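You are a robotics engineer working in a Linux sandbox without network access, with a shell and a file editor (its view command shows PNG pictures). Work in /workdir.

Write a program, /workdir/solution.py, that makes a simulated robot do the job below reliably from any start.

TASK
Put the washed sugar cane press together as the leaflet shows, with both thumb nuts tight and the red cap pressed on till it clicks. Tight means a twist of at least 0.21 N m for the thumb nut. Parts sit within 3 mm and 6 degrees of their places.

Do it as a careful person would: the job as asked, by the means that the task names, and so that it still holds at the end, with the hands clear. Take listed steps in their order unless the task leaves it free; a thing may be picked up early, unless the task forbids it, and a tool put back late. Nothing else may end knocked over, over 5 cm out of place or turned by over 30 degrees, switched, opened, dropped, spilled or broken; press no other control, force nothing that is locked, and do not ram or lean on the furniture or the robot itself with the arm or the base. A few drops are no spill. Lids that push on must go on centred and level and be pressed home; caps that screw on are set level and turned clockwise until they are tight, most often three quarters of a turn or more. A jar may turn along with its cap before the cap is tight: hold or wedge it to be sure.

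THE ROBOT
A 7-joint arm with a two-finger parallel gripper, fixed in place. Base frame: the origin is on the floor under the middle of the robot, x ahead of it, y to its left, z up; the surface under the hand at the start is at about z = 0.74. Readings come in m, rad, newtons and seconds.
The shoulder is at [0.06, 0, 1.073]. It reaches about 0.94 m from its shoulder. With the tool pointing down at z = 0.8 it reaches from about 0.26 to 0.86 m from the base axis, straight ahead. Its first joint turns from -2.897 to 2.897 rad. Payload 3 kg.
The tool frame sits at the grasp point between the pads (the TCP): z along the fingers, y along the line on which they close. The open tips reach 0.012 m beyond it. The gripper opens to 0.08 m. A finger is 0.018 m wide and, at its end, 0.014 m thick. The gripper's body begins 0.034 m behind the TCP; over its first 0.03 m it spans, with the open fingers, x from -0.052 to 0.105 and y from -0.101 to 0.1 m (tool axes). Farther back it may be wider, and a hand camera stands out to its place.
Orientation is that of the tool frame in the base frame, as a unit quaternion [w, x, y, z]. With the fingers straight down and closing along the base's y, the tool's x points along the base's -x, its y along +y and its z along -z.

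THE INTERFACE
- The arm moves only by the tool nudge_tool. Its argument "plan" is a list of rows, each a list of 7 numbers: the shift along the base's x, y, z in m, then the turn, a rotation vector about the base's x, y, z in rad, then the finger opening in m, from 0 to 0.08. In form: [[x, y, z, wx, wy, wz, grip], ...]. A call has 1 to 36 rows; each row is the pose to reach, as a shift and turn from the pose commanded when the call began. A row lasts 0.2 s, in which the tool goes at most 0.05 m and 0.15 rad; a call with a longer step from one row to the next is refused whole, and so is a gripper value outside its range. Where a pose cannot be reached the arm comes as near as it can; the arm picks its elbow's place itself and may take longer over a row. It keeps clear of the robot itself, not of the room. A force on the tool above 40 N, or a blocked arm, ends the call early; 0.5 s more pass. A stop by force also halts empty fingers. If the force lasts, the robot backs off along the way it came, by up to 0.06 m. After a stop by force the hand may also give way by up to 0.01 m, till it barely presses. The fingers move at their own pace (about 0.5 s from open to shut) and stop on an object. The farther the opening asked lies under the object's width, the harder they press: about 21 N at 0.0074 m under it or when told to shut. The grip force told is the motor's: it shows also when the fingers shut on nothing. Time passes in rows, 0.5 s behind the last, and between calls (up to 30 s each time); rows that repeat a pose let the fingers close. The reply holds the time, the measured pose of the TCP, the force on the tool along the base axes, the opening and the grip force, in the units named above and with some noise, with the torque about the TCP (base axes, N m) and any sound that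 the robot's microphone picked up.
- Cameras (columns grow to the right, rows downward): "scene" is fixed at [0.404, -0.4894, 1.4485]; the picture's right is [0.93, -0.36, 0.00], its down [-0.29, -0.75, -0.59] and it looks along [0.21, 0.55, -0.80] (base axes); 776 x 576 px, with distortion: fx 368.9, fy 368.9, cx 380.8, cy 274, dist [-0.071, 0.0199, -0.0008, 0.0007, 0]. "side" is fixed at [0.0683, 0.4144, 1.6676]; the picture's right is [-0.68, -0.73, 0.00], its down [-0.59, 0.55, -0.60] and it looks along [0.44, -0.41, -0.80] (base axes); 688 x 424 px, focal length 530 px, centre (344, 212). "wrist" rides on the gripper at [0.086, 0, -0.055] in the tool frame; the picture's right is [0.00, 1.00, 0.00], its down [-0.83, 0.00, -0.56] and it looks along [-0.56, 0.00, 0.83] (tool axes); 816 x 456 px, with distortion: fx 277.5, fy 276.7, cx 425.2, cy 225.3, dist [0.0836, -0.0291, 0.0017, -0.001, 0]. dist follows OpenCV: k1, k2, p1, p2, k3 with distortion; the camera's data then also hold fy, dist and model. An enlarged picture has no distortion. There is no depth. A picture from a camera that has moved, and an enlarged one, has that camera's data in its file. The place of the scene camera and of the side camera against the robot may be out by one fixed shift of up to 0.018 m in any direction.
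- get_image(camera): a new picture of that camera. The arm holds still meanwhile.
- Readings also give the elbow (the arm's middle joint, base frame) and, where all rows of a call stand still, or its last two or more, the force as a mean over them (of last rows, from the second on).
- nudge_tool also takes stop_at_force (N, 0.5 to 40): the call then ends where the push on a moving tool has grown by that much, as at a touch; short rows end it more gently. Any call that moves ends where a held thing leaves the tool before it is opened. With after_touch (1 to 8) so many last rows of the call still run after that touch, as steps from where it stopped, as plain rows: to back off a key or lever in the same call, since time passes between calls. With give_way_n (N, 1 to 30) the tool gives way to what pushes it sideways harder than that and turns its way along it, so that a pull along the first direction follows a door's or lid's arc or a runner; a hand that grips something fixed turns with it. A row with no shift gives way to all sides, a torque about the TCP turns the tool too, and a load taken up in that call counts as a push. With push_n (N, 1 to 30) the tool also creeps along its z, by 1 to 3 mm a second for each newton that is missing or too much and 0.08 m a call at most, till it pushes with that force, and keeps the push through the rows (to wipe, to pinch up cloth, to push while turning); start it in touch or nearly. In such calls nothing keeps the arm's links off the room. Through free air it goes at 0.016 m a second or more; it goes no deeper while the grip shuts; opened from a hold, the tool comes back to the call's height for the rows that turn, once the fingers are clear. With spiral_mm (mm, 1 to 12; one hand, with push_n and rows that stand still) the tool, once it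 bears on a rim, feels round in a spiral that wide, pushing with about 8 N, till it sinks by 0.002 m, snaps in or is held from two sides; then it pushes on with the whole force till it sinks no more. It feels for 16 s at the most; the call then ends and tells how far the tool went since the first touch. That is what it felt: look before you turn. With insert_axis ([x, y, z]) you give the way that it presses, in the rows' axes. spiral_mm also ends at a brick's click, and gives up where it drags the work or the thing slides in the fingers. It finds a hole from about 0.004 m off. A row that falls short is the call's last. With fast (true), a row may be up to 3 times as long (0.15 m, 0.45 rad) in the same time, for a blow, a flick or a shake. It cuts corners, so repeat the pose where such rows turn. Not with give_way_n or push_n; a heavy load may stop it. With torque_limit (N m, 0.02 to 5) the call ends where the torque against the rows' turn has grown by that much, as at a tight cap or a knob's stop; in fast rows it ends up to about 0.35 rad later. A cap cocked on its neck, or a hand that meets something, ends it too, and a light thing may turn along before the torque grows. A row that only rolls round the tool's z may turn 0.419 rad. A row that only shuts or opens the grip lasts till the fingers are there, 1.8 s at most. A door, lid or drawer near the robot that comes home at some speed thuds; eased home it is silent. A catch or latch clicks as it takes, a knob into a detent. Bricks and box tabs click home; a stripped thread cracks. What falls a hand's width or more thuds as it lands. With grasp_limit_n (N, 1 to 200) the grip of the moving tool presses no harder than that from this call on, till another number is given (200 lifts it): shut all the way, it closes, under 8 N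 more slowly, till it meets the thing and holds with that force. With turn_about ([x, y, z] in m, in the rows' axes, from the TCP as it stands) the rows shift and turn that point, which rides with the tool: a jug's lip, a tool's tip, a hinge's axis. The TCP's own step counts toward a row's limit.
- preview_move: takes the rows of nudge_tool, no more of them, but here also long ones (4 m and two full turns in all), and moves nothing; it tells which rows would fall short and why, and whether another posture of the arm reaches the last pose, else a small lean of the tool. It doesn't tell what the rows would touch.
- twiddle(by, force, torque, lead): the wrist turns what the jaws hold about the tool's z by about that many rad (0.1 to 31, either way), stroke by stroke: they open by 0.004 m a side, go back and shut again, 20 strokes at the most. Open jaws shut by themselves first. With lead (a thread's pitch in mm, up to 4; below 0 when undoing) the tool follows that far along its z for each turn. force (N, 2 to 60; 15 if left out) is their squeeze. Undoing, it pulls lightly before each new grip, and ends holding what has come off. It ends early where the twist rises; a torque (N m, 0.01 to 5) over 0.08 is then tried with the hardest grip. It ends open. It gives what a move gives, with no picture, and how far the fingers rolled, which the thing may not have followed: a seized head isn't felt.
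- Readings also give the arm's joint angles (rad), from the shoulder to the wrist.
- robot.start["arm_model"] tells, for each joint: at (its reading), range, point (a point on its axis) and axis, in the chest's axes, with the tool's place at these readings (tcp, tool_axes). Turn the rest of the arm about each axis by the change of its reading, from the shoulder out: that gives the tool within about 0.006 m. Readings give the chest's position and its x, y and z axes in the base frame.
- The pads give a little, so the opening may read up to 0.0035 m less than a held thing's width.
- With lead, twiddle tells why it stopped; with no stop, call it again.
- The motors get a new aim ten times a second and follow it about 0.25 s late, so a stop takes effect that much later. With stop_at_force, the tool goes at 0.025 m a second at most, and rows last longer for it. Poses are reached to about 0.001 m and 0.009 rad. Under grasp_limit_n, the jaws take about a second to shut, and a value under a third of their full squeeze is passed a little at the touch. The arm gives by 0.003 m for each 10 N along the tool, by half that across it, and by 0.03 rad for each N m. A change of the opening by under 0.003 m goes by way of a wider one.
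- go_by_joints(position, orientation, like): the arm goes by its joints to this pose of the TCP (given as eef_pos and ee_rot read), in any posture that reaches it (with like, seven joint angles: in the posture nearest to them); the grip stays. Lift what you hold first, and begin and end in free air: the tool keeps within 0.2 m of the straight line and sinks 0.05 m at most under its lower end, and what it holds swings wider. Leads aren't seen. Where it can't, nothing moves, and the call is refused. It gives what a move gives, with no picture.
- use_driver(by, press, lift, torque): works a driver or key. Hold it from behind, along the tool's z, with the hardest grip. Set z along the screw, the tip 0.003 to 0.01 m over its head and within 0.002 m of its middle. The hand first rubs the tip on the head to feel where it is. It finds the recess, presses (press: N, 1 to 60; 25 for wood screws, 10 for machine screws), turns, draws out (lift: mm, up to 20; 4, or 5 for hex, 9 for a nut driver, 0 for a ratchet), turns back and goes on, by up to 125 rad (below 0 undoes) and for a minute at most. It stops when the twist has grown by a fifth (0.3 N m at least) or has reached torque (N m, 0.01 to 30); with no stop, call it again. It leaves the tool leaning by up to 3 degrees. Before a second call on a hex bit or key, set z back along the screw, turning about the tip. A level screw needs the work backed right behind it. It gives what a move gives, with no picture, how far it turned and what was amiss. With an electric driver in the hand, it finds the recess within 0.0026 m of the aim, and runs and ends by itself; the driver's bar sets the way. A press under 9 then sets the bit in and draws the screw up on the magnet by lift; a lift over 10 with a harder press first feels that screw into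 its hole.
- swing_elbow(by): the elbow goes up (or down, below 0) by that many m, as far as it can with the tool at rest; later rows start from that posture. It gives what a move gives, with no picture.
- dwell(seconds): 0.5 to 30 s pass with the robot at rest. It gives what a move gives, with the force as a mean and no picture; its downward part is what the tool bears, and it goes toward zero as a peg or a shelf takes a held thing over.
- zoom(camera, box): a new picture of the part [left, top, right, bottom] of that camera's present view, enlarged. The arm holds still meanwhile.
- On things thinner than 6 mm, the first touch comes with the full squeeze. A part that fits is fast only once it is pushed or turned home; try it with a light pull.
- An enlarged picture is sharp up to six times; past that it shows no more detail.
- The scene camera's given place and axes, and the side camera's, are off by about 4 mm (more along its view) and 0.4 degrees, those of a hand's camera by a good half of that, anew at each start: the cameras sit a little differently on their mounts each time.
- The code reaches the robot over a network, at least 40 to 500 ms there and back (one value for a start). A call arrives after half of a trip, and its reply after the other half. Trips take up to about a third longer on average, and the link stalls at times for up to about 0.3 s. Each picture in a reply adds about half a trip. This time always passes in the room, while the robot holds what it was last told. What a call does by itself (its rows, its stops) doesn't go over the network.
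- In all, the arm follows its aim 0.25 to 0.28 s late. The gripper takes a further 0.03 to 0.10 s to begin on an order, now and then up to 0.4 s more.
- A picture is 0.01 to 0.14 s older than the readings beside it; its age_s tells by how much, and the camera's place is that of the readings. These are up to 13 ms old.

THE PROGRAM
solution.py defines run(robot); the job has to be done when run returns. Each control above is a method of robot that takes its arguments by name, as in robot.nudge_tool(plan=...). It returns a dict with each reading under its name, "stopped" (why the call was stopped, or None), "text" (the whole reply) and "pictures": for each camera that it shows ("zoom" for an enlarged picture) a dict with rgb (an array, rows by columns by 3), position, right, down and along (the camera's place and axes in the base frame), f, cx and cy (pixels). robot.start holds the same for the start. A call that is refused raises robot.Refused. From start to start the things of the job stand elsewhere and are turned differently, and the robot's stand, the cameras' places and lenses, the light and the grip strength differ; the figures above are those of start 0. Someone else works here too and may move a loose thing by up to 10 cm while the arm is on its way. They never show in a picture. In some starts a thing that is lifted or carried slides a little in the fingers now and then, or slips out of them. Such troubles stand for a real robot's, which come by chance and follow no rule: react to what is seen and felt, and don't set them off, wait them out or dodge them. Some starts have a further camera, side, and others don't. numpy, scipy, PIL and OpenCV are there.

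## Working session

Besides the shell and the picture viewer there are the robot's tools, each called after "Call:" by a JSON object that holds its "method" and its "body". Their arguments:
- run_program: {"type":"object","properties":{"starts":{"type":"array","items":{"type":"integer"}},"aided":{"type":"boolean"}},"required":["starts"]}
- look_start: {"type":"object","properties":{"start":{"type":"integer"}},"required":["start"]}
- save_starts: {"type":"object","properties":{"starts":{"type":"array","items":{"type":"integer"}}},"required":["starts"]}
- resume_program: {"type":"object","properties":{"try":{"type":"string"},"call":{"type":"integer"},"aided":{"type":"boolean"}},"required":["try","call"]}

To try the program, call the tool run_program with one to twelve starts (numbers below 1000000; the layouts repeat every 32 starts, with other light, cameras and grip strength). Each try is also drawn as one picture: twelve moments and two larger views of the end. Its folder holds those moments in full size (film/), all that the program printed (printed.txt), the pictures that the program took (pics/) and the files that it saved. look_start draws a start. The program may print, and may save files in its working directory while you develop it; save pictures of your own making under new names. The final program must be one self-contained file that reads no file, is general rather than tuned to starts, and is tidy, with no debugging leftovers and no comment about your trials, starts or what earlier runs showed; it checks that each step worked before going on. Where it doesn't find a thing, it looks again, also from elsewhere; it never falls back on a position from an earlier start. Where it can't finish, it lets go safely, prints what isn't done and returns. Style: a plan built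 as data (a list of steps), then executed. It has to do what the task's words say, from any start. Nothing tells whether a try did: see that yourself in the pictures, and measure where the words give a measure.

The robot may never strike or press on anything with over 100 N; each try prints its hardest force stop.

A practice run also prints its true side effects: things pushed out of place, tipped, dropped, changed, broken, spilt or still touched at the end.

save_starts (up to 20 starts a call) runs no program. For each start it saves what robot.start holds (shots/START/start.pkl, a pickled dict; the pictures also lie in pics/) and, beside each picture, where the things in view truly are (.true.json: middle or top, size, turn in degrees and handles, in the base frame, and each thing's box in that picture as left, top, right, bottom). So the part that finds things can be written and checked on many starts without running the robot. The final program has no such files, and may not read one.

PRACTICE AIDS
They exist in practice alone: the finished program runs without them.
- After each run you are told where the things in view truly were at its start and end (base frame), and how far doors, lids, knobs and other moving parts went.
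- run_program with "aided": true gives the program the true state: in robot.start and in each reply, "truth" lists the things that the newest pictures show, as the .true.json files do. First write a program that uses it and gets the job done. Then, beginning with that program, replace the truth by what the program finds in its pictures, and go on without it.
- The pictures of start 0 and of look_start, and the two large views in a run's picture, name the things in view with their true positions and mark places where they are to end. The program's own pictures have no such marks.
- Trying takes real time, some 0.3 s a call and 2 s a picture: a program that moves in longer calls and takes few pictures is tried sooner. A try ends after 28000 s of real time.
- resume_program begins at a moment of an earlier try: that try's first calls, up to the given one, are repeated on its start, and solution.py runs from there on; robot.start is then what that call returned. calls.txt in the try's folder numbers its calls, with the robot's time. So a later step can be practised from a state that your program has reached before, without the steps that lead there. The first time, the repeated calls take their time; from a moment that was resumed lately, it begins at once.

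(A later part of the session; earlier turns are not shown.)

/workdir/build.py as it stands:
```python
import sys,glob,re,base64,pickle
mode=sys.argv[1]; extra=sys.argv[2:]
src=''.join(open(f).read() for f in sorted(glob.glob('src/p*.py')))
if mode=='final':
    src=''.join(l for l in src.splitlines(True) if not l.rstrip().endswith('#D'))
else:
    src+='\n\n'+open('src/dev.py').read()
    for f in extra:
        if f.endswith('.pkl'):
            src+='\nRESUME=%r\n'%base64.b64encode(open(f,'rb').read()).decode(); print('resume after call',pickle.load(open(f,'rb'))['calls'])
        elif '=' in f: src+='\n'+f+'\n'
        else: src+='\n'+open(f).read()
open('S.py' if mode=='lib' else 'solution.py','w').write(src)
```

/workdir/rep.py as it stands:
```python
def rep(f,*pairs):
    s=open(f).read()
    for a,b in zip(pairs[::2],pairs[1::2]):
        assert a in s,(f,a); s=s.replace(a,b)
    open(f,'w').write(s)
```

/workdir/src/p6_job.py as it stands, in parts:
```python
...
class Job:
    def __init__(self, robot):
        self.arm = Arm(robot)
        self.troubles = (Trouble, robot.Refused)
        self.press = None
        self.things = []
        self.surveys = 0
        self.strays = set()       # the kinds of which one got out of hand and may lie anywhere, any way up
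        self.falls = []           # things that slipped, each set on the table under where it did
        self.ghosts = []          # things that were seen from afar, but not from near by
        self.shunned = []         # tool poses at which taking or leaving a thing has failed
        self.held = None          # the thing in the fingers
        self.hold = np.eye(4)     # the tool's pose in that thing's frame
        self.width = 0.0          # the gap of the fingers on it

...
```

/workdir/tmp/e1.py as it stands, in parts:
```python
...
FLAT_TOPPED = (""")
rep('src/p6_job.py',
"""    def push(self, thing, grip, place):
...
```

```bash
cd /workdir && python3 - <<'E'
from rep import rep
rep('src/p6_job.py',
"        self.troubles = (Trouble, robot.Refused)\n",
"        self.troubles = (Trouble, robot.Refused, ValueError)    # the last where a picture holds nothing to fit\n")
E
rm -rf src_bak_s11a; cp -r src src_bak_s11a; python3 build.py final && wc -l solution.py && python3 -c "
import ast,sys
src=open('solution.py').read(); t=ast.parse(src)
import builtins
defined=set(dir(builtins))
for n in ast.walk(t):
    if isinstance(n,(ast.FunctionDef,ast.ClassDef)): defined.add(n.name)
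    elif isinstance(n,ast.Name) and isinstance(n.ctx,ast.Store): defined.add(n.id)
    elif isinstance(n,ast.arg): defined.add(n.arg)
    elif isinstance(n,ast.alias): defined.add((n.asname or n.name).split('.')[0])
    elif isinstance(n,ast.ExceptHandler) and n.name: defined.add(n.name)
used={n.id for n in ast.walk(t) if isinstance(n,ast.Name) and isinstance(n.ctx,ast.Load)}|{n.attr for n in ast.walk(t) if isinstance(n,ast.Attribute)}
print('undefined',{n.id for n in ast.walk(t) if isinstance(n,ast.Name)}-defined)
print('unused',[n.name for n in ast.walk(t) if isinstance(n,(ast.FunctionDef,ast.ClassDef)) and n.name not in used])
print(max(map(len,src.splitlines())), '#D' in src, 'open(' in src)
"; cp solution.py tmp/final_s11a.py
```

```text
1968 solution.py
undefined set()
unused ['run', '__init__', '__init__', '__init__', '__init__', '__init__', 'set_in', 'screw_on', 'key_on', 'press_on']
118 False False
```

Call:
{"method": "run_program", "body": {"starts": [176,177,178,179,180,181,182,183,184,185,186,187]}}

```text
start 176: the program ran to its end; ended at 1316 s after 349 calls; force stops 0; side effects: none; picture: runs/028_start176/film.png
truly, at the start (base frame, m): juice strainer middle [0.494, 0.472, 0.751], turned -163.0 degrees; bronze bushing middle [0.468, 0.379, 0.751], turned -1.0 degrees; bronze bushing middle [0.351, 0.406, 0.751], turned 115.0 degrees; bronze bushing middle [0.502, 0.278, 0.751], turned -73.0 degrees; short roller middle [-0.03, 0.661, 0.793], turned -2.0 degrees; short roller middle [0.201, 0.694, 0.793], turned 162.0 degrees; long roller middle [0.42, 0.667, 0.802], turned -82.0 degrees; top plate middle [0.016, 0.739, 0.746], turned 134.0 degrees; gear middle [0.282, 0.357, 0.747], turned -128.0 degrees; gear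 middle [0.628, 0.4, 0.747], turned 37.0 degrees; gear middle [0.476, 0.172, 0.747], turned 63.0 degrees; crank middle [0.171, 0.545, 0.771], turned -89.0 degrees; thumb nut middle [0.114, 0.47, 0.746], turned -57.0 degrees; thumb nut middle [0.54, 0.518, 0.746], turned -162.0 degrees; crank cap middle [0.52, 0.404, 0.748], turned -90.0 degrees
truly, at the end (base frame, m): juice strainer middle [0.289, 0.545, 0.792], turned 68.0 degrees; bronze bushing middle [0.326, 0.631, 0.793], turned 130.0 degrees; bronze bushing middle [0.328, 0.583, 0.793], turned 104.0 degrees; bronze bushing middle [0.376, 0.58, 0.793], turned -58.0 degrees; short roller middle [0.376, 0.58, 0.839], turned -8.0 degrees; short roller middle [0.326, 0.631, 0.839], turned -177.0 degrees; long roller middle [0.328, 0.583, 0.849], turned -164.0 degrees; top plate middle [0.339, 0.594, 0.867], turned -45.0 degrees; gear middle [0.328, 0.583, 0.88], turned -105.0 degrees; gear middle [0.325, 0.632, 0.88], turned 66.0 degrees; gear middle [0.376, 0.58, 0.88], turned -126.0 degrees; crank middle [0.316, 0.536, 0.916], turned -104.0 degrees; thumb nut middle [0.401, 0.532, 0.879], turned -84.0 degrees; thumb nut middle [0.277, 0.656, 0.879], turned 99.0 degrees; crank cap middle [0.328, 0.583, 0.91], turned -129.0 degrees; leaflet middle [0.503, 0.832, 0.873], turned -46.0 degrees
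The press is put together.

start 177: the program ran to its end; ended at 1244 s after 392 calls; force stops 0; side effects: none; picture: runs/028_start177/film.png
truly, at the start (base frame, m): juice strainer middle [0.548, -0.316, 0.751], turned 6.0 degrees; bronze bushing middle [0.759, -0.494, 0.751], turned 70.0 degrees; bronze bushing middle [0.744, -0.201, 0.751], turned 164.0 degrees; bronze bushing middle [0.459, -0.09, 0.751], turned 12.0 degrees; short roller middle [0.478, -0.021, 0.793], turned 108.0 degrees; short roller middle [0.457, 0.17, 0.793], turned -63.0 degrees; long roller middle [0.844, 0.207, 0.802], turned 118.0 degrees; top plate middle [0.586, 0.226, 0.746], turned -103.0 degrees; gear middle [0.532, -0.14, 0.747], turned 9.0 degrees; gear middle [0.74, -0.417, 0.747], turned -110.0 degrees; gear middle [0.627, -0.395, 0.747], turned -38.0 degrees; crank middle [0.45, 0.307, 0.771], turned -3.0 degrees; thumb nut middle [0.537, -0.466, 0.746], turned 97.0 degrees; thumb nut middle [0.45, -0.166, 0.746], turned -32.0 degrees; crank cap middle [0.475, -0.258, 0.748], turned -68.0 degrees
truly, at the end (base frame, m): juice strainer middle [0.59, -0.071, 0.792], turned 0.0 degrees; bronze bushing middle [0.677, -0.106, 0.793], turned 164.0 degrees; bronze bushing middle [0.644, -0.07, 0.793], turned -156.0 degrees; bronze bushing middle [0.676, -0.034, 0.793], turned 152.0 degrees; short roller middle [0.676, -0.034, 0.839], turned 140.0 degrees; short roller middle [0.677, -0.106, 0.839], turned -109.0 degrees; long roller middle [0.644, -0.07, 0.849], turned 91.0 degrees; top plate middle [0.66, -0.07, 0.867], turned -90.0 degrees; gear middle [0.644, -0.07, 0.88], turned 32.0 degrees; gear middle [0.677, -0.106, 0.88], turned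 8.0 degrees; gear middle [0.676, -0.034, 0.88], turned 20.0 degrees; crank middle [0.603, -0.095, 0.916], turned -148.0 degrees; thumb nut middle [0.66, -0.158, 0.879], turned 92.0 degrees; thumb nut middle [0.66, 0.018, 0.879], turned -68.0 degrees; crank cap middle [0.644, -0.07, 0.91], turned -47.0 degrees; leaflet middle [0.928, -0.133, 0.873], turned -86.0 degrees
The press is put together.

start 178: the program ran to its end; ended at 1126 s after 392 calls; force stops 1, the hardest at 40 N; side effects: none; picture: runs/028_start178/film.png
truly, at the start (base frame, m): juice strainer middle [0.846, 0.222, 0.751], turned 54.0 degrees; bronze bushing middle [0.475, 0.337, 0.751], turned 131.0 degrees; bronze bushing middle [0.608, 0.017, 0.751], turned 148.0 degrees; bronze bushing middle [0.248, 0.257, 0.751], turned 29.0 degrees; short roller middle [0.093, 0.539, 0.793], turned 0.0 degrees; short roller middle [0.137, 0.475, 0.793], turned 43.0 degrees; long roller middle [0.295, 0.85, 0.802], turned 102.0 degrees; top plate middle [0.122, 0.637, 0.746], turned -39.0 degrees; gear middle [0.674, 0.058, 0.747], turned -78.0 degrees; gear middle [0.52, 0.127, 0.747], turned 21.0 degrees; gear middle [0.498, 0.486, 0.747], turned 64.0 degrees; crank middle [0.274, 0.366, 0.771], turned -96.0 degrees; thumb nut middle [0.708, 0.239, 0.746], turned -88.0 degrees; thumb nut middle [0.607, 0.111, 0.746], turned -63.0 degrees; crank cap middle [0.365, 0.152, 0.748], turned -130.0 degrees
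truly, at the end (base frame, m): juice strainer middle [0.361, 0.404, 0.792], turned 44.0 degrees; bronze bushing middle [0.448, 0.439, 0.793], turned 82.0 degrees; bronze bushing middle [0.396, 0.49, 0.793], turned -146.0 degrees; bronze bushing middle [0.399, 0.441, 0.793], turned -99.0 degrees; short roller middle [0.448, 0.439, 0.839], turned -39.0 degrees; short roller middle [0.396, 0.49, 0.839], turned 8.0 degrees; long roller middle [0.398, 0.441, 0.848], turned -108.0 degrees; top plate middle [0.41, 0.453, 0.867], turned -45.0 degrees; gear middle [0.448, 0.439, 0.88], turned 24.0 degrees; gear middle [0.396, 0.49, 0.88], turned 66.0 degrees; gear middle [0.399, 0.441, 0.88], turned 133.0 degrees; crank middle [0.384, 0.395, 0.916], turned -108.0 degrees; thumb nut middle [0.348, 0.515, 0.879], turned -72.0 degrees; thumb nut middle [0.472, 0.39, 0.879], turned -29.0 degrees; crank cap middle [0.398, 0.441, 0.91], turned -130.0 degrees; leaflet middle [0.607, 0.66, 0.873], turned -40.0 degrees
The press is put together.

start 179: the program ran to its end; ended at 1182 s after 328 calls; force stops 0; side effects: none; picture: runs/028_start179/film.png
truly, at the start (base frame, m): juice strainer middle [0.742, 0.015, 0.751], turned -119.0 degrees; bronze bushing middle [0.658, 0.246, 0.751], turned -101.0 degrees; bronze bushing middle [0.815, 0.087, 0.751], turned 9.0 degrees; bronze bushing middle [0.543, 0.104, 0.751], turned 149.0 degrees; short roller middle [0.493, 0.488, 0.793], turned -99.0 degrees; short roller middle [0.17, 0.325, 0.793], turned 16.0 degrees; long roller middle [0.583, 0.404, 0.802], turned 13.0 degrees; top plate middle [0.1, 0.632, 0.746], turned 25.0 degrees; gear middle [0.443, 0.081, 0.747], turned 19.0 degrees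; gear middle [0.55, -0.058, 0.747], turned 113.0 degrees; gear middle [0.709, 0.133, 0.747], turned 123.0 degrees; crank middle [0.287, 0.364, 0.771], turned 25.0 degrees; thumb nut middle [0.606, 0.111, 0.746], turned 47.0 degrees; thumb nut middle [0.791, -0.08, 0.746], turned -29.0 degrees; crank cap middle [0.369, 0.21, 0.748], turned 162.0 degrees
truly, at the end (base frame, m): juice strainer middle [0.432, 0.261, 0.792], turned -119.0 degrees; bronze bushing middle [0.469, 0.299, 0.793], turned -116.0 degrees; bronze bushing middle [0.518, 0.297, 0.793], turned 105.0 degrees; bronze bushing middle [0.467, 0.348, 0.793], turned -155.0 degrees; short roller middle [0.467, 0.348, 0.839], turned -57.0 degrees; short roller middle [0.518, 0.297, 0.839], turned -4.0 degrees; long roller middle [0.47, 0.299, 0.849], turned 74.0 degrees; top plate middle [0.481, 0.311, 0.867], turned -45.0 degrees; gear middle [0.47, 0.3, 0.88], turned 74.0 degrees; gear middle [0.518, 0.297, 0.88], turned 54.0 degrees; gear middle [0.467, 0.348, 0.88], turned -174.0 degrees; crank middle [0.457, 0.253, 0.916], turned -106.0 degrees; thumb nut middle [0.419, 0.373, 0.879], turned 46.0 degrees; thumb nut middle [0.543, 0.249, 0.879], turned 62.0 degrees; crank cap middle [0.47, 0.299, 0.91], turned 104.0 degrees; leaflet middle [0.751, 0.469, 0.873], turned -47.0 degrees
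The press is put together.

start 180: the program ran to its end; ended at 1118 s after 358 calls; force stops 0; side effects: none; picture: runs/028_start180/film.png
truly, at the start (base frame, m): juice strainer middle [0.655, -0.005, 0.751], turned 151.0 degrees; bronze bushing middle [0.712, 0.234, 0.751], turned 34.0 degrees; bronze bushing middle [0.53, 0.142, 0.751], turned -121.0 degrees; bronze bushing middle [0.79, 0.189, 0.751], turned 0.0 degrees; short roller middle [0.13, 0.411, 0.793], turned -148.0 degrees; short roller middle [0.471, 0.7, 0.793], turned -164.0 degrees; long roller middle [0.599, 0.448, 0.802], turned -176.0 degrees; top plate middle [0.243, 0.491, 0.746], turned -69.0 degrees; gear middle [0.706, -0.074, 0.747], turned -3.0 degrees; gear middle [0.612, 0.203, 0.747], turned 50.0 degrees; gear middle [0.66, 0.386, 0.747], turned 56.0 degrees; crank middle [0.394, 0.225, 0.771], turned 70.0 degrees; thumb nut middle [0.449, 0.162, 0.746], turned -112.0 degrees; thumb nut middle [0.73, 0.156, 0.746], turned -167.0 degrees; crank cap middle [0.584, 0.068, 0.748], turned -29.0 degrees
truly, at the end (base frame, m): juice strainer middle [0.466, 0.298, 0.792], turned 128.0 degrees; bronze bushing middle [0.505, 0.335, 0.793], turned 42.0 degrees; bronze bushing middle [0.502, 0.383, 0.793], turned -71.0 degrees; bronze bushing middle [0.553, 0.333, 0.793], turned 100.0 degrees; short roller middle [0.502, 0.383, 0.839], turned -171.0 degrees; short roller middle [0.553, 0.333, 0.839], turned -155.0 degrees; long roller middle [0.504, 0.335, 0.848], turned -164.0 degrees; top plate middle [0.516, 0.346, 0.867], turned -45.0 degrees; gear middle [0.502, 0.383, 0.88], turned 65.0 degrees; gear middle [0.505, 0.335, 0.88], turned 76.0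 degrees; gear middle [0.554, 0.333, 0.88], turned 144.0 degrees; crank middle [0.493, 0.288, 0.916], turned -103.0 degrees; thumb nut middle [0.454, 0.409, 0.879], turned -137.0 degrees; thumb nut middle [0.578, 0.284, 0.879], turned 120.0 degrees; crank cap middle [0.504, 0.335, 0.91], turned -47.0 degrees; leaflet middle [0.718, 0.549, 0.873], turned -48.0 degrees
bushing: the fingers did not close on the bushing
The press is put together.

start 181: the program ran to its end; ended at 1262 s after 385 calls; force stops 0; side effects: none; picture: runs/028_start181/film.png
truly, at the start (base frame, m): juice strainer middle [0.399, 0.157, 0.751], turned -173.0 degrees; bronze bushing middle [0.731, 0.062, 0.751], turned -64.0 degrees; bronze bushing middle [0.847, 0.167, 0.751], turned 1.0 degrees; bronze bushing middle [0.648, 0.255, 0.751], turned -108.0 degrees; short roller middle [0.105, 0.552, 0.793], turned 45.0 degrees; short roller middle [0.496, 0.543, 0.793], turned -132.0 degrees; long roller middle [0.33, 0.705, 0.802], turned -6.0 degrees; top plate middle [0.216, 0.561, 0.746], turned -48.0 degrees; gear middle [0.597, 0.183, 0.747], turned 14.0 degrees; gear middle [0.648, 0.103, 0.747], turned 145.0 degrees; gear middle [0.549, 0.459, 0.747], turned -96.0 degrees; crank middle [0.207, 0.361, 0.771], turned -155.0 degrees; thumb nut middle [0.463, 0.223, 0.746], turned 64.0 degrees; thumb nut middle [0.352, 0.219, 0.746], turned -132.0 degrees; crank cap middle [0.752, 0.149, 0.748], turned 155.0 degrees
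truly, at the end (base frame, m): juice strainer middle [0.432, 0.332, 0.792], turned 165.0 degrees; bronze bushing middle [0.467, 0.419, 0.793], turned -16.0 degrees; bronze bushing middle [0.518, 0.368, 0.793], turned 113.0 degrees; bronze bushing middle [0.469, 0.371, 0.793], turned -127.0 degrees; short roller middle [0.518, 0.368, 0.839], turned -3.0 degrees; short roller middle [0.467, 0.419, 0.839], turned -111.0 degrees; long roller middle [0.469, 0.371, 0.849], turned 15.0 degrees; top plate middle [0.481, 0.382, 0.867], turned -45.0 degrees; gear middle [0.467, 0.419, 0.88], turned 6.0 degrees; gear middle [0.518, 0.369, 0.88], turned -126.0 degrees; gear middle [0.469, 0.371, 0.88], turned 135.0 degrees; crank middle [0.457, 0.325, 0.916], turned -104.0 degrees; thumb nut middle [0.543, 0.32, 0.879], turned 104.0 degrees; thumb nut middle [0.419, 0.444, 0.879], turned 1.0 degrees; crank cap middle [0.469, 0.371, 0.91], turned -105.0 degrees; leaflet middle [0.646, 0.602, 0.873], turned -42.0 degrees
long roller: the gear is not where it was seen
The press is put together.

start 182: the program ran to its end; ended at 1597 s after 534 calls; force stops 0; side effects: none; picture: runs/028_start182/film.png
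truly, at the start (base frame, m): juice strainer middle [0.629, 0.184, 0.751], turned -153.0 degrees; bronze bushing middle [0.43, 0.238, 0.751], turned 143.0 degrees; bronze bushing middle [0.421, 0.399, 0.751], turned 146.0 degrees; bronze bushing middle [0.475, 0.192, 0.751], turned -56.0 degrees; short roller middle [0.285, 0.84, 0.793], turned 68.0 degrees; short roller middle [0.091, 0.682, 0.793], turned -24.0 degrees; long roller middle [0.033, 0.761, 0.802], turned -135.0 degrees; top plate middle [0.096, 0.561, 0.746], turned -135.0 degrees; gear middle [0.73, 0.232, 0.747], turned 178.0 degrees; gear middle [0.632, 0.37, 0.747], turned 129.0 degrees; gear middle [0.352, 0.206, 0.747], turned -112.0 degrees; crank middle [-0.024, 0.605, 0.771], turned 40.0 degrees; thumb nut middle [0.548, 0.446, 0.746], turned -174.0 degrees; thumb nut middle [0.455, 0.436, 0.746], turned 118.0 degrees; crank cap middle [0.673, 0.292, 0.748], turned -143.0 degrees
truly, at the end (base frame, m): juice strainer middle [0.29, 0.474, 0.792], turned -174.0 degrees; bronze bushing middle [0.325, 0.561, 0.793], turned 175.0 degrees; bronze bushing middle [0.328, 0.512, 0.793], turned 92.0 degrees; bronze bushing middle [0.376, 0.51, 0.793], turned 36.0 degrees; short roller middle [0.376, 0.51, 0.839], turned 51.0 degrees; short roller middle [0.325, 0.56, 0.839], turned -27.0 degrees; long roller middle [0.328, 0.513, 0.848], turned -164.0 degrees; top plate middle [0.339, 0.524, 0.867], turned -45.0 degrees; gear middle [0.376, 0.51, 0.88], turned -126.0 degrees; gear middle [0.325, 0.561, 0.88], turned 156.0 degrees; gear middle [0.328, 0.513, 0.88], turned -44.0 degrees; crank middle [0.316, 0.466, 0.916], turned -104.0 degrees; thumb nut middle [0.402, 0.461, 0.879], turned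 104.0 degrees; thumb nut middle [0.277, 0.585, 0.879], turned 26.0 degrees; crank cap middle [0.328, 0.513, 0.91], turned -11.0 degrees; leaflet middle [0.572, 0.709, 0.873], turned -45.0 degrees
strainer: the strainer slipped out of the fingers
short roller: the fingers did not close on the nut
gear: the gear slipped out of the fingers
cap: the cap slipped out of the fingers
cap: the cap slipped out of the fingers
The press is put together.

start 183: the program ran to its end; ended at 1129 s after 356 calls; force stops 0; side effects: none; picture: runs/028_start183/film.png
truly, at the start (base frame, m): juice strainer middle [0.673, 0.307, 0.751], turned -38.0 degrees; bronze bushing middle [0.667, 0.114, 0.751], turned 73.0 degrees; bronze bushing middle [0.599, 0.101, 0.751], turned -90.0 degrees; bronze bushing middle [0.553, 0.046, 0.751], turned -21.0 degrees; short roller middle [0.404, 0.718, 0.762], turned 107.0 degrees; short roller middle [0.529, 0.516, 0.793], turned -163.0 degrees; long roller middle [0.42, 0.549, 0.802], turned 79.0 degrees; top plate middle [0.184, 0.492, 0.746], turned -6.0 degrees; gear middle [0.364, 0.238, 0.747], turned -92.0 degrees; gear middle [0.815, 0.137, 0.747], turned 4.0 degrees; gear middle [0.605, 0.261, 0.747], turned -177.0 degrees; crank middle [0.275, 0.331, 0.771], turned -73.0 degrees; thumb nut middle [0.531, 0.43, 0.746], turned -143.0 degrees; thumb nut middle [0.515, 0.154, 0.746], turned 87.0 degrees; crank cap middle [0.636, 0.19, 0.748], turned 17.0 degrees
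truly, at the end (base frame, m): juice strainer middle [0.431, 0.333, 0.792], turned -18.0 degrees; bronze bushing middle [0.467, 0.419, 0.793], turned 129.0 degrees; bronze bushing middle [0.47, 0.371, 0.793], turned -50.0 degrees; bronze bushing middle [0.518, 0.368, 0.793], turned 13.0 degrees; short roller middle [0.518, 0.367, 0.839], turned 171.0 degrees; short roller middle [0.467, 0.418, 0.839], turned -172.0 degrees; long roller middle [0.47, 0.371, 0.849], turned 75.0 degrees; top plate middle [0.481, 0.382, 0.867], turned -45.0 degrees; gear middle [0.467, 0.418, 0.88], turned 5.0 degrees; gear middle [0.518, 0.367, 0.88], turned 114.0 degrees; gear middle [0.47, 0.371, 0.88], turned 75.0 degrees; crank middle [0.458, 0.324, 0.916], turned -105.0 degrees; thumb nut middle [0.419, 0.444, 0.879], turned -161.0 degrees; thumb nut middle [0.543, 0.32, 0.879], turned 57.0 degrees; crank cap middle [0.471, 0.37, 0.91], turned 37.0 degrees; leaflet middle [0.73, 0.539, 0.873], turned -40.0 degrees
The press is put together.

start 184: the program ran to its end; ended at 1259 s after 369 calls; force stops 0; side effects: none; picture: runs/028_start184/film.png
truly, at the start (base frame, m): juice strainer middle [0.606, 0.037, 0.751], turned -42.0 degrees; bronze bushing middle [0.391, 0.316, 0.751], turned 126.0 degrees; bronze bushing middle [0.471, 0.127, 0.751], turned 75.0 degrees; bronze bushing middle [0.691, 0.042, 0.751], turned 167.0 degrees; short roller middle [0.193, 0.627, 0.793], turned 151.0 degrees; short roller middle [0.387, 0.805, 0.793], turned 88.0 degrees; long roller middle [0.585, 0.547, 0.802], turned -179.0 degrees; top plate middle [0.261, 0.469, 0.746], turned -66.0 degrees; gear middle [0.707, 0.223, 0.747], turned 168.0 degrees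; gear middle [0.805, -0.04, 0.747], turned -154.0 degrees; gear middle [0.645, 0.111, 0.747], turned 92.0 degrees; crank middle [0.468, 0.238, 0.771], turned -69.0 degrees; thumb nut middle [0.783, 0.163, 0.746], turned 146.0 degrees; thumb nut middle [0.618, 0.266, 0.746], turned -98.0 degrees; crank cap middle [0.761, 0.039, 0.748], turned 39.0 degrees
truly, at the end (base frame, m): juice strainer middle [0.502, 0.333, 0.792], turned -42.0 degrees; bronze bushing middle [0.54, 0.371, 0.793], turned 158.0 degrees; bronze bushing middle [0.538, 0.419, 0.793], turned 155.0 degrees; bronze bushing middle [0.588, 0.369, 0.793], turned -70.0 degrees; short roller middle [0.538, 0.419, 0.839], turned 153.0 degrees; short roller middle [0.589, 0.369, 0.839], turned 55.0 degrees; long roller middle [0.54, 0.371, 0.849], turned -107.0 degrees; top plate middle [0.552, 0.383, 0.867], turned -45.0 degrees; gear middle [0.541, 0.371, 0.88], turned -166.0 degrees; gear middle [0.589, 0.369, 0.88], turned -66.0 degrees; gear middle [0.538, 0.419, 0.88], turned 155.0 degrees; crank middle [0.527, 0.325, 0.916], turned -106.0 degrees; thumb nut middle [0.614, 0.32, 0.879], turned 105.0 degrees; thumb nut middle [0.489, 0.444, 0.879], turned -31.0 degrees; crank cap middle [0.54, 0.371, 0.91], turned 79.0 degrees; leaflet middle [0.778, 0.562, 0.873], turned -45.0 degrees
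The press is put together.

start 185: the program ran to its end; ended at 1129 s after 360 calls; force stops 0; side effects: none; picture: runs/028_start185/film.png
truly, at the start (base frame, m): juice strainer middle [0.797, 0.234, 0.751], turned 45.0 degrees; bronze bushing middle [0.538, 0.206, 0.751], turned -122.0 degrees; bronze bushing middle [0.603, 0.151, 0.751], turned 133.0 degrees; bronze bushing middle [0.699, 0.446, 0.751], turned 21.0 degrees; short roller middle [0.616, 0.469, 0.793], turned 45.0 degrees; short roller middle [0.482, 0.749, 0.762], turned -73.0 degrees; long roller middle [0.361, 0.321, 0.802], turned 98.0 degrees; top plate middle [0.215, 0.393, 0.746], turned 143.0 degrees; gear middle [0.771, -0.004, 0.747], turned -60.0 degrees; gear middle [0.617, 0.001, 0.747], turned -60.0 degrees; gear middle [0.691, 0.233, 0.747], turned -167.0 degrees; crank middle [0.138, 0.589, 0.771], turned -24.0 degrees; thumb nut middle [0.576, 0.085, 0.746], turned -106.0 degrees; thumb nut middle [0.433, 0.175, 0.746], turned -109.0 degrees; crank cap middle [0.758, 0.4, 0.748], turned -23.0 degrees
truly, at the end (base frame, m): juice strainer middle [0.502, 0.332, 0.792], turned 24.0 degrees; bronze bushing middle [0.538, 0.419, 0.793], turned -177.0 degrees; bronze bushing middle [0.588, 0.368, 0.793], turned 154.0 degrees; bronze bushing middle [0.54, 0.371, 0.793], turned 112.0 degrees; short roller middle [0.538, 0.419, 0.839], turned 69.0 degrees; short roller middle [0.589, 0.368, 0.839], turned -5.0 degrees; long roller middle [0.54, 0.371, 0.849], turned 135.0 degrees; top plate middle [0.551, 0.382, 0.867], turned -45.0 degrees; gear middle [0.589, 0.368, 0.88], turned 54.0 degrees; gear middle [0.538, 0.419, 0.88], turned 6.0 degrees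; gear middle [0.54, 0.371, 0.88], turned -165.0 degrees; crank middle [0.527, 0.325, 0.916], turned -106.0 degrees; thumb nut middle [0.614, 0.32, 0.879], turned -24.0 degrees; thumb nut middle [0.489, 0.444, 0.879], turned -92.0 degrees; crank cap middle [0.54, 0.371, 0.91], turned -73.0 degrees; leaflet middle [0.833, 0.528, 0.873], turned -45.0 degrees
The press is put together.

start 186: the program ran to its end; ended at 1255 s after 390 calls; force stops 0; side effects: none; picture: runs/028_start186/film.png
truly, at the start (base frame, m): juice strainer middle [0.705, 0.265, 0.751], turned 9.0 degrees; bronze bushing middle [0.582, 0.109, 0.751], turned -147.0 degrees; bronze bushing middle [0.418, 0.308, 0.751], turned 46.0 degrees; bronze bushing middle [0.607, 0.041, 0.751], turned 55.0 degrees; short roller middle [0.654, 0.446, 0.793], turned 10.0 degrees; short roller middle [0.23, 0.497, 0.793], turned 168.0 degrees; long roller middle [0.333, 0.462, 0.802], turned 178.0 degrees; top plate middle [0.245, 0.609, 0.746], turned 138.0 degrees; gear middle [0.569, 0.487, 0.747], turned 160.0 degrees; gear middle [0.817, 0.087, 0.747], turned 100.0 degrees; gear middle [0.631, 0.23, 0.747], turned 37.0 degrees; crank middle [0.287, 0.363, 0.771], turned -53.0 degrees; thumb nut middle [0.731, 0.176, 0.746], turned 99.0 degrees; thumb nut middle [0.601, 0.319, 0.746], turned -114.0 degrees; crank cap middle [0.521, 0.155, 0.748], turned -71.0 degrees
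truly, at the end (base frame, m): juice strainer middle [0.467, 0.367, 0.792], turned -1.0 degrees; bronze bushing middle [0.502, 0.454, 0.793], turned -86.0 degrees; bronze bushing middle [0.505, 0.406, 0.793], turned -6.0 degrees; bronze bushing middle [0.553, 0.403, 0.793], turned 165.0 degrees; short roller middle [0.502, 0.454, 0.839], turned 39.0 degrees; short roller middle [0.553, 0.403, 0.839], turned 143.0 degrees; long roller middle [0.505, 0.405, 0.849], turned -167.0 degrees; top plate middle [0.516, 0.417, 0.867], turned -45.0 degrees; gear middle [0.505, 0.405, 0.88], turned 134.0 degrees; gear middle [0.554, 0.403, 0.88], turned -156.0 degrees; gear middle [0.502, 0.454, 0.88], turned 95.0 degrees; crank middle [0.491, 0.358, 0.916], turned -106.0 degrees; thumb nut middle [0.578, 0.355, 0.879], turned 83.0 degrees; thumb nut middle [0.454, 0.479, 0.879], turned 122.0 degrees; crank cap middle [0.505, 0.404, 0.91], turned -121.0 degrees; leaflet middle [0.72, 0.635, 0.873], turned -46.0 degrees
gear: the gear is not where it was seen
The press is put together.

start 187: the program ran to its end; ended at 1570 s after 461 calls; force stops 1, the hardest at 40 N; side effects: none; picture: runs/028_start187/film.png
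truly, at the start (base frame, m): juice strainer middle [0.662, 0.069, 0.751], turned -41.0 degrees; bronze bushing middle [0.352, 0.345, 0.751], turned -24.0 degrees; bronze bushing middle [0.715, 0.357, 0.751], turned 65.0 degrees; bronze bushing middle [0.597, 0.158, 0.751], turned -60.0 degrees; short roller middle [0.092, 0.675, 0.762], turned -38.0 degrees; short roller middle [0.257, 0.492, 0.793], turned -32.0 degrees; long roller middle [0.261, 0.854, 0.762], turned -38.0 degrees; top plate middle [0.225, 0.344, 0.746], turned 150.0 degrees; gear middle [0.473, 0.17, 0.747], turned 62.0 degrees; gear middle [0.783, 0.296, 0.747], turned -145.0 degrees; gear middle [0.554, 0.374, 0.747], turned 28.0 degrees; crank middle [0.105, 0.551, 0.771], turned -129.0 degrees; thumb nut middle [0.398, 0.283, 0.746], turned 116.0 degrees; thumb nut middle [0.518, 0.047, 0.746], turned -21.0 degrees; crank cap middle [0.519, 0.298, 0.748], turned -41.0 degrees; roller holder middle [0.229, 0.723, 0.75], turned -36.0 degrees
truly, at the end (base frame, m): juice strainer middle [0.36, 0.403, 0.792], turned -41.0 degrees; bronze bushing middle [0.396, 0.489, 0.793], turned 52.0 degrees; bronze bushing middle [0.447, 0.439, 0.793], turned 122.0 degrees; bronze bushing middle [0.399, 0.441, 0.793], turned 41.0 degrees; short roller middle [0.447, 0.439, 0.839], turned -158.0 degrees; short roller middle [0.396, 0.489, 0.839], turned -81.0 degrees; long roller middle [0.399, 0.442, 0.849], turned -47.0 degrees; top plate middle [0.409, 0.453, 0.867], turned -45.0 degrees; gear middle [0.399, 0.441, 0.88], turned -46.0 degrees; gear middle [0.447, 0.439, 0.88], turned -36.0 degrees; gear middle [0.396, 0.489, 0.88], turned -24.0 degrees; crank middle [0.385, 0.395, 0.916], turned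 -106.0 degrees; thumb nut middle [0.348, 0.515, 0.879], turned 95.0 degrees; thumb nut middle [0.472, 0.39, 0.879], turned -43.0 degrees; crank cap middle [0.399, 0.441, 0.91], turned -82.0 degrees; leaflet middle [0.591, 0.654, 0.873], turned -55.0 degrees
bushing: the fingers did not close on the bushing
The press is put together.
```

```bash
cd /workdir; ls runs/028_start182 runs/028_start182/film; head -c 1200 runs/028_start182/calls.txt; echo; grep -n "twiddle" runs/028_start182/calls.txt | cut -c1-400 | head; grep -c . runs/028_start182/calls.txt; python3 -c "
from PIL import Image; print(Image.open('runs/028_start182/film.png').size)"
```

```text
runs/028_start182:
calls.txt
film
film.png
pics
printed.txt
solution.py

runs/028_start182/film:
00_0s.png
01_34s.png
02_104s.png
03_155s.png
04_230s.png
05_325s.png
06_401s.png
07_592s.png
08_816s.png
09_1090s.png
10_1511s.png
11_1597s.png
1 4.7 s nudge_tool
2 4.8 s zoom
3 7.6 s nudge_tool
4 7.7 s zoom
5 12.1 s nudge_tool
6 12.3 s zoom
7 15.6 s nudge_tool
8 15.8 s zoom
9 19.1 s nudge_tool
10 19.3 s zoom
11 23.7 s nudge_tool
12 23.8 s zoom
13 27.8 s swing_elbow
14 34.3 s nudge_tool
15 36.7 s nudge_tool
16 36.9 s get_image
17 40.5 s nudge_tool
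18 40.7 s get_image
19 44.3 s nudge_tool
20 44.4 s get_image
21 45.5 s swing_elbow
22 48.9 s nudge_tool
23 49.1 s get_image
24 50.3 s swing_elbow
25 52.8 s nudge_tool
26 52.9 s get_image
27 56.7 s nudge_tool
28 56.8 s get_image
29 60.4 s nudge_tool
30 60.5 s get_image
31 64.1 s nudge_tool
32 64.2 s get_image
33 97.5 s nudge_tool
34 97.7 s zoom
35 98.8 s nudge_tool
36 104.0 s nudge_tool
37 105.5 s nudge_tool
38 106.9 s nudge_tool
39 110.4 s nudge_tool
40 111.7 s nudge_tool
41 115.2 s nudge_tool
42 115.3 s zoom
43 119.7 s nudge_tool
44 119.8 s zoom
45 124.2 s nudge_tool
46 124.3 s zoom
47 146.4 s nudge_tool
48 146.6 s get_image
49 150.1 s nudge_tool
50 150.3 s get_image
51 153.8 s nudge_tool
52 154.8 s swing_elbow
53 156.7 s nudge_tool
54 156.8 s get_image
55 157.9 s swing_elbow
56 161.1 s nudge_tool
57 161.3 s get_image
58 162.6 s swing_elbow
59 165.2 s nudge_tool
60 165.6 s get_i
270:270 691.4 s twiddle
271:271 755.0 s twiddle
272:272 816.5 s twiddle
288:288 909.4 s twiddle
289:289 973.1 s twiddle
290:290 1023.5 s twiddle
534
(1280, 1000)
```

View /workdir/runs/028_start182/film.png

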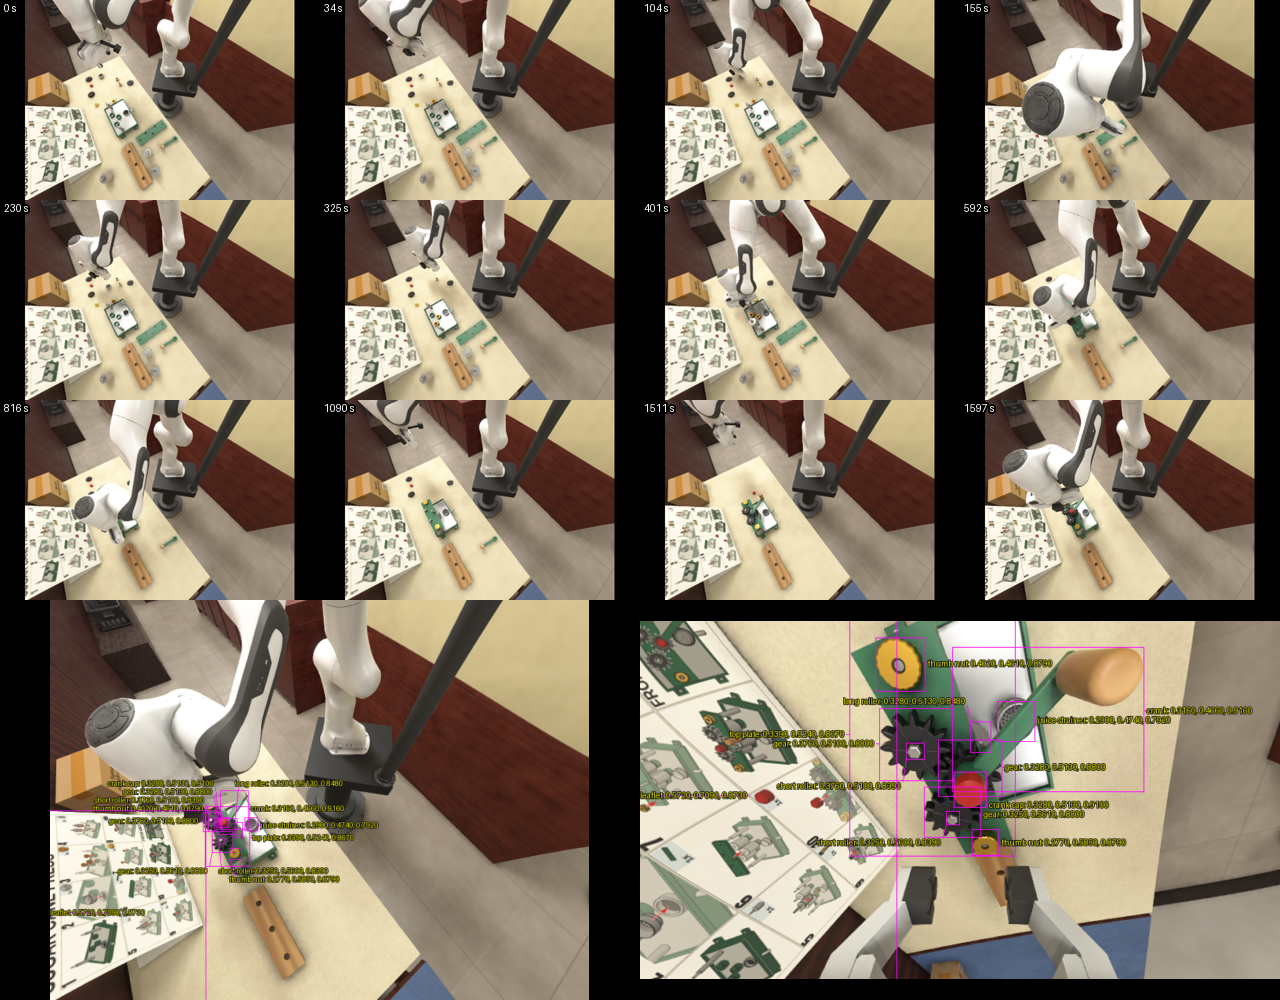

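```bash
cd /workdir && cat > endsheet.py <<'E'
import sys,glob
from PIL import Image,ImageDraw
ds=sorted(glob.glob(f'runs/{sys.argv[1]}_start*'),key=lambda d:int(d.split('start')[1])); W,H=400,300
sheet=Image.new('RGB',(4*W,H*((len(ds)+3)//4)))
for i,d in enumerate(ds):
    im=Image.open(d+'/film.png').convert('RGB').crop((760,620,1240,980)).resize((W,H)); ImageDraw.Draw(im).text((4,4),d.split('start')[1],fill=(255,0,0)); sheet.paste(im,(i%4*W,i//4*H))
sheet.save('tmp/a.png')
E
python3 endsheet.py 028; for d in runs/028_start*; do echo -n "$(grep -c twiddle $d/calls.txt) "; done
```

```text
8 6 6 7 6 8 6 6 8 7 8 8 
```

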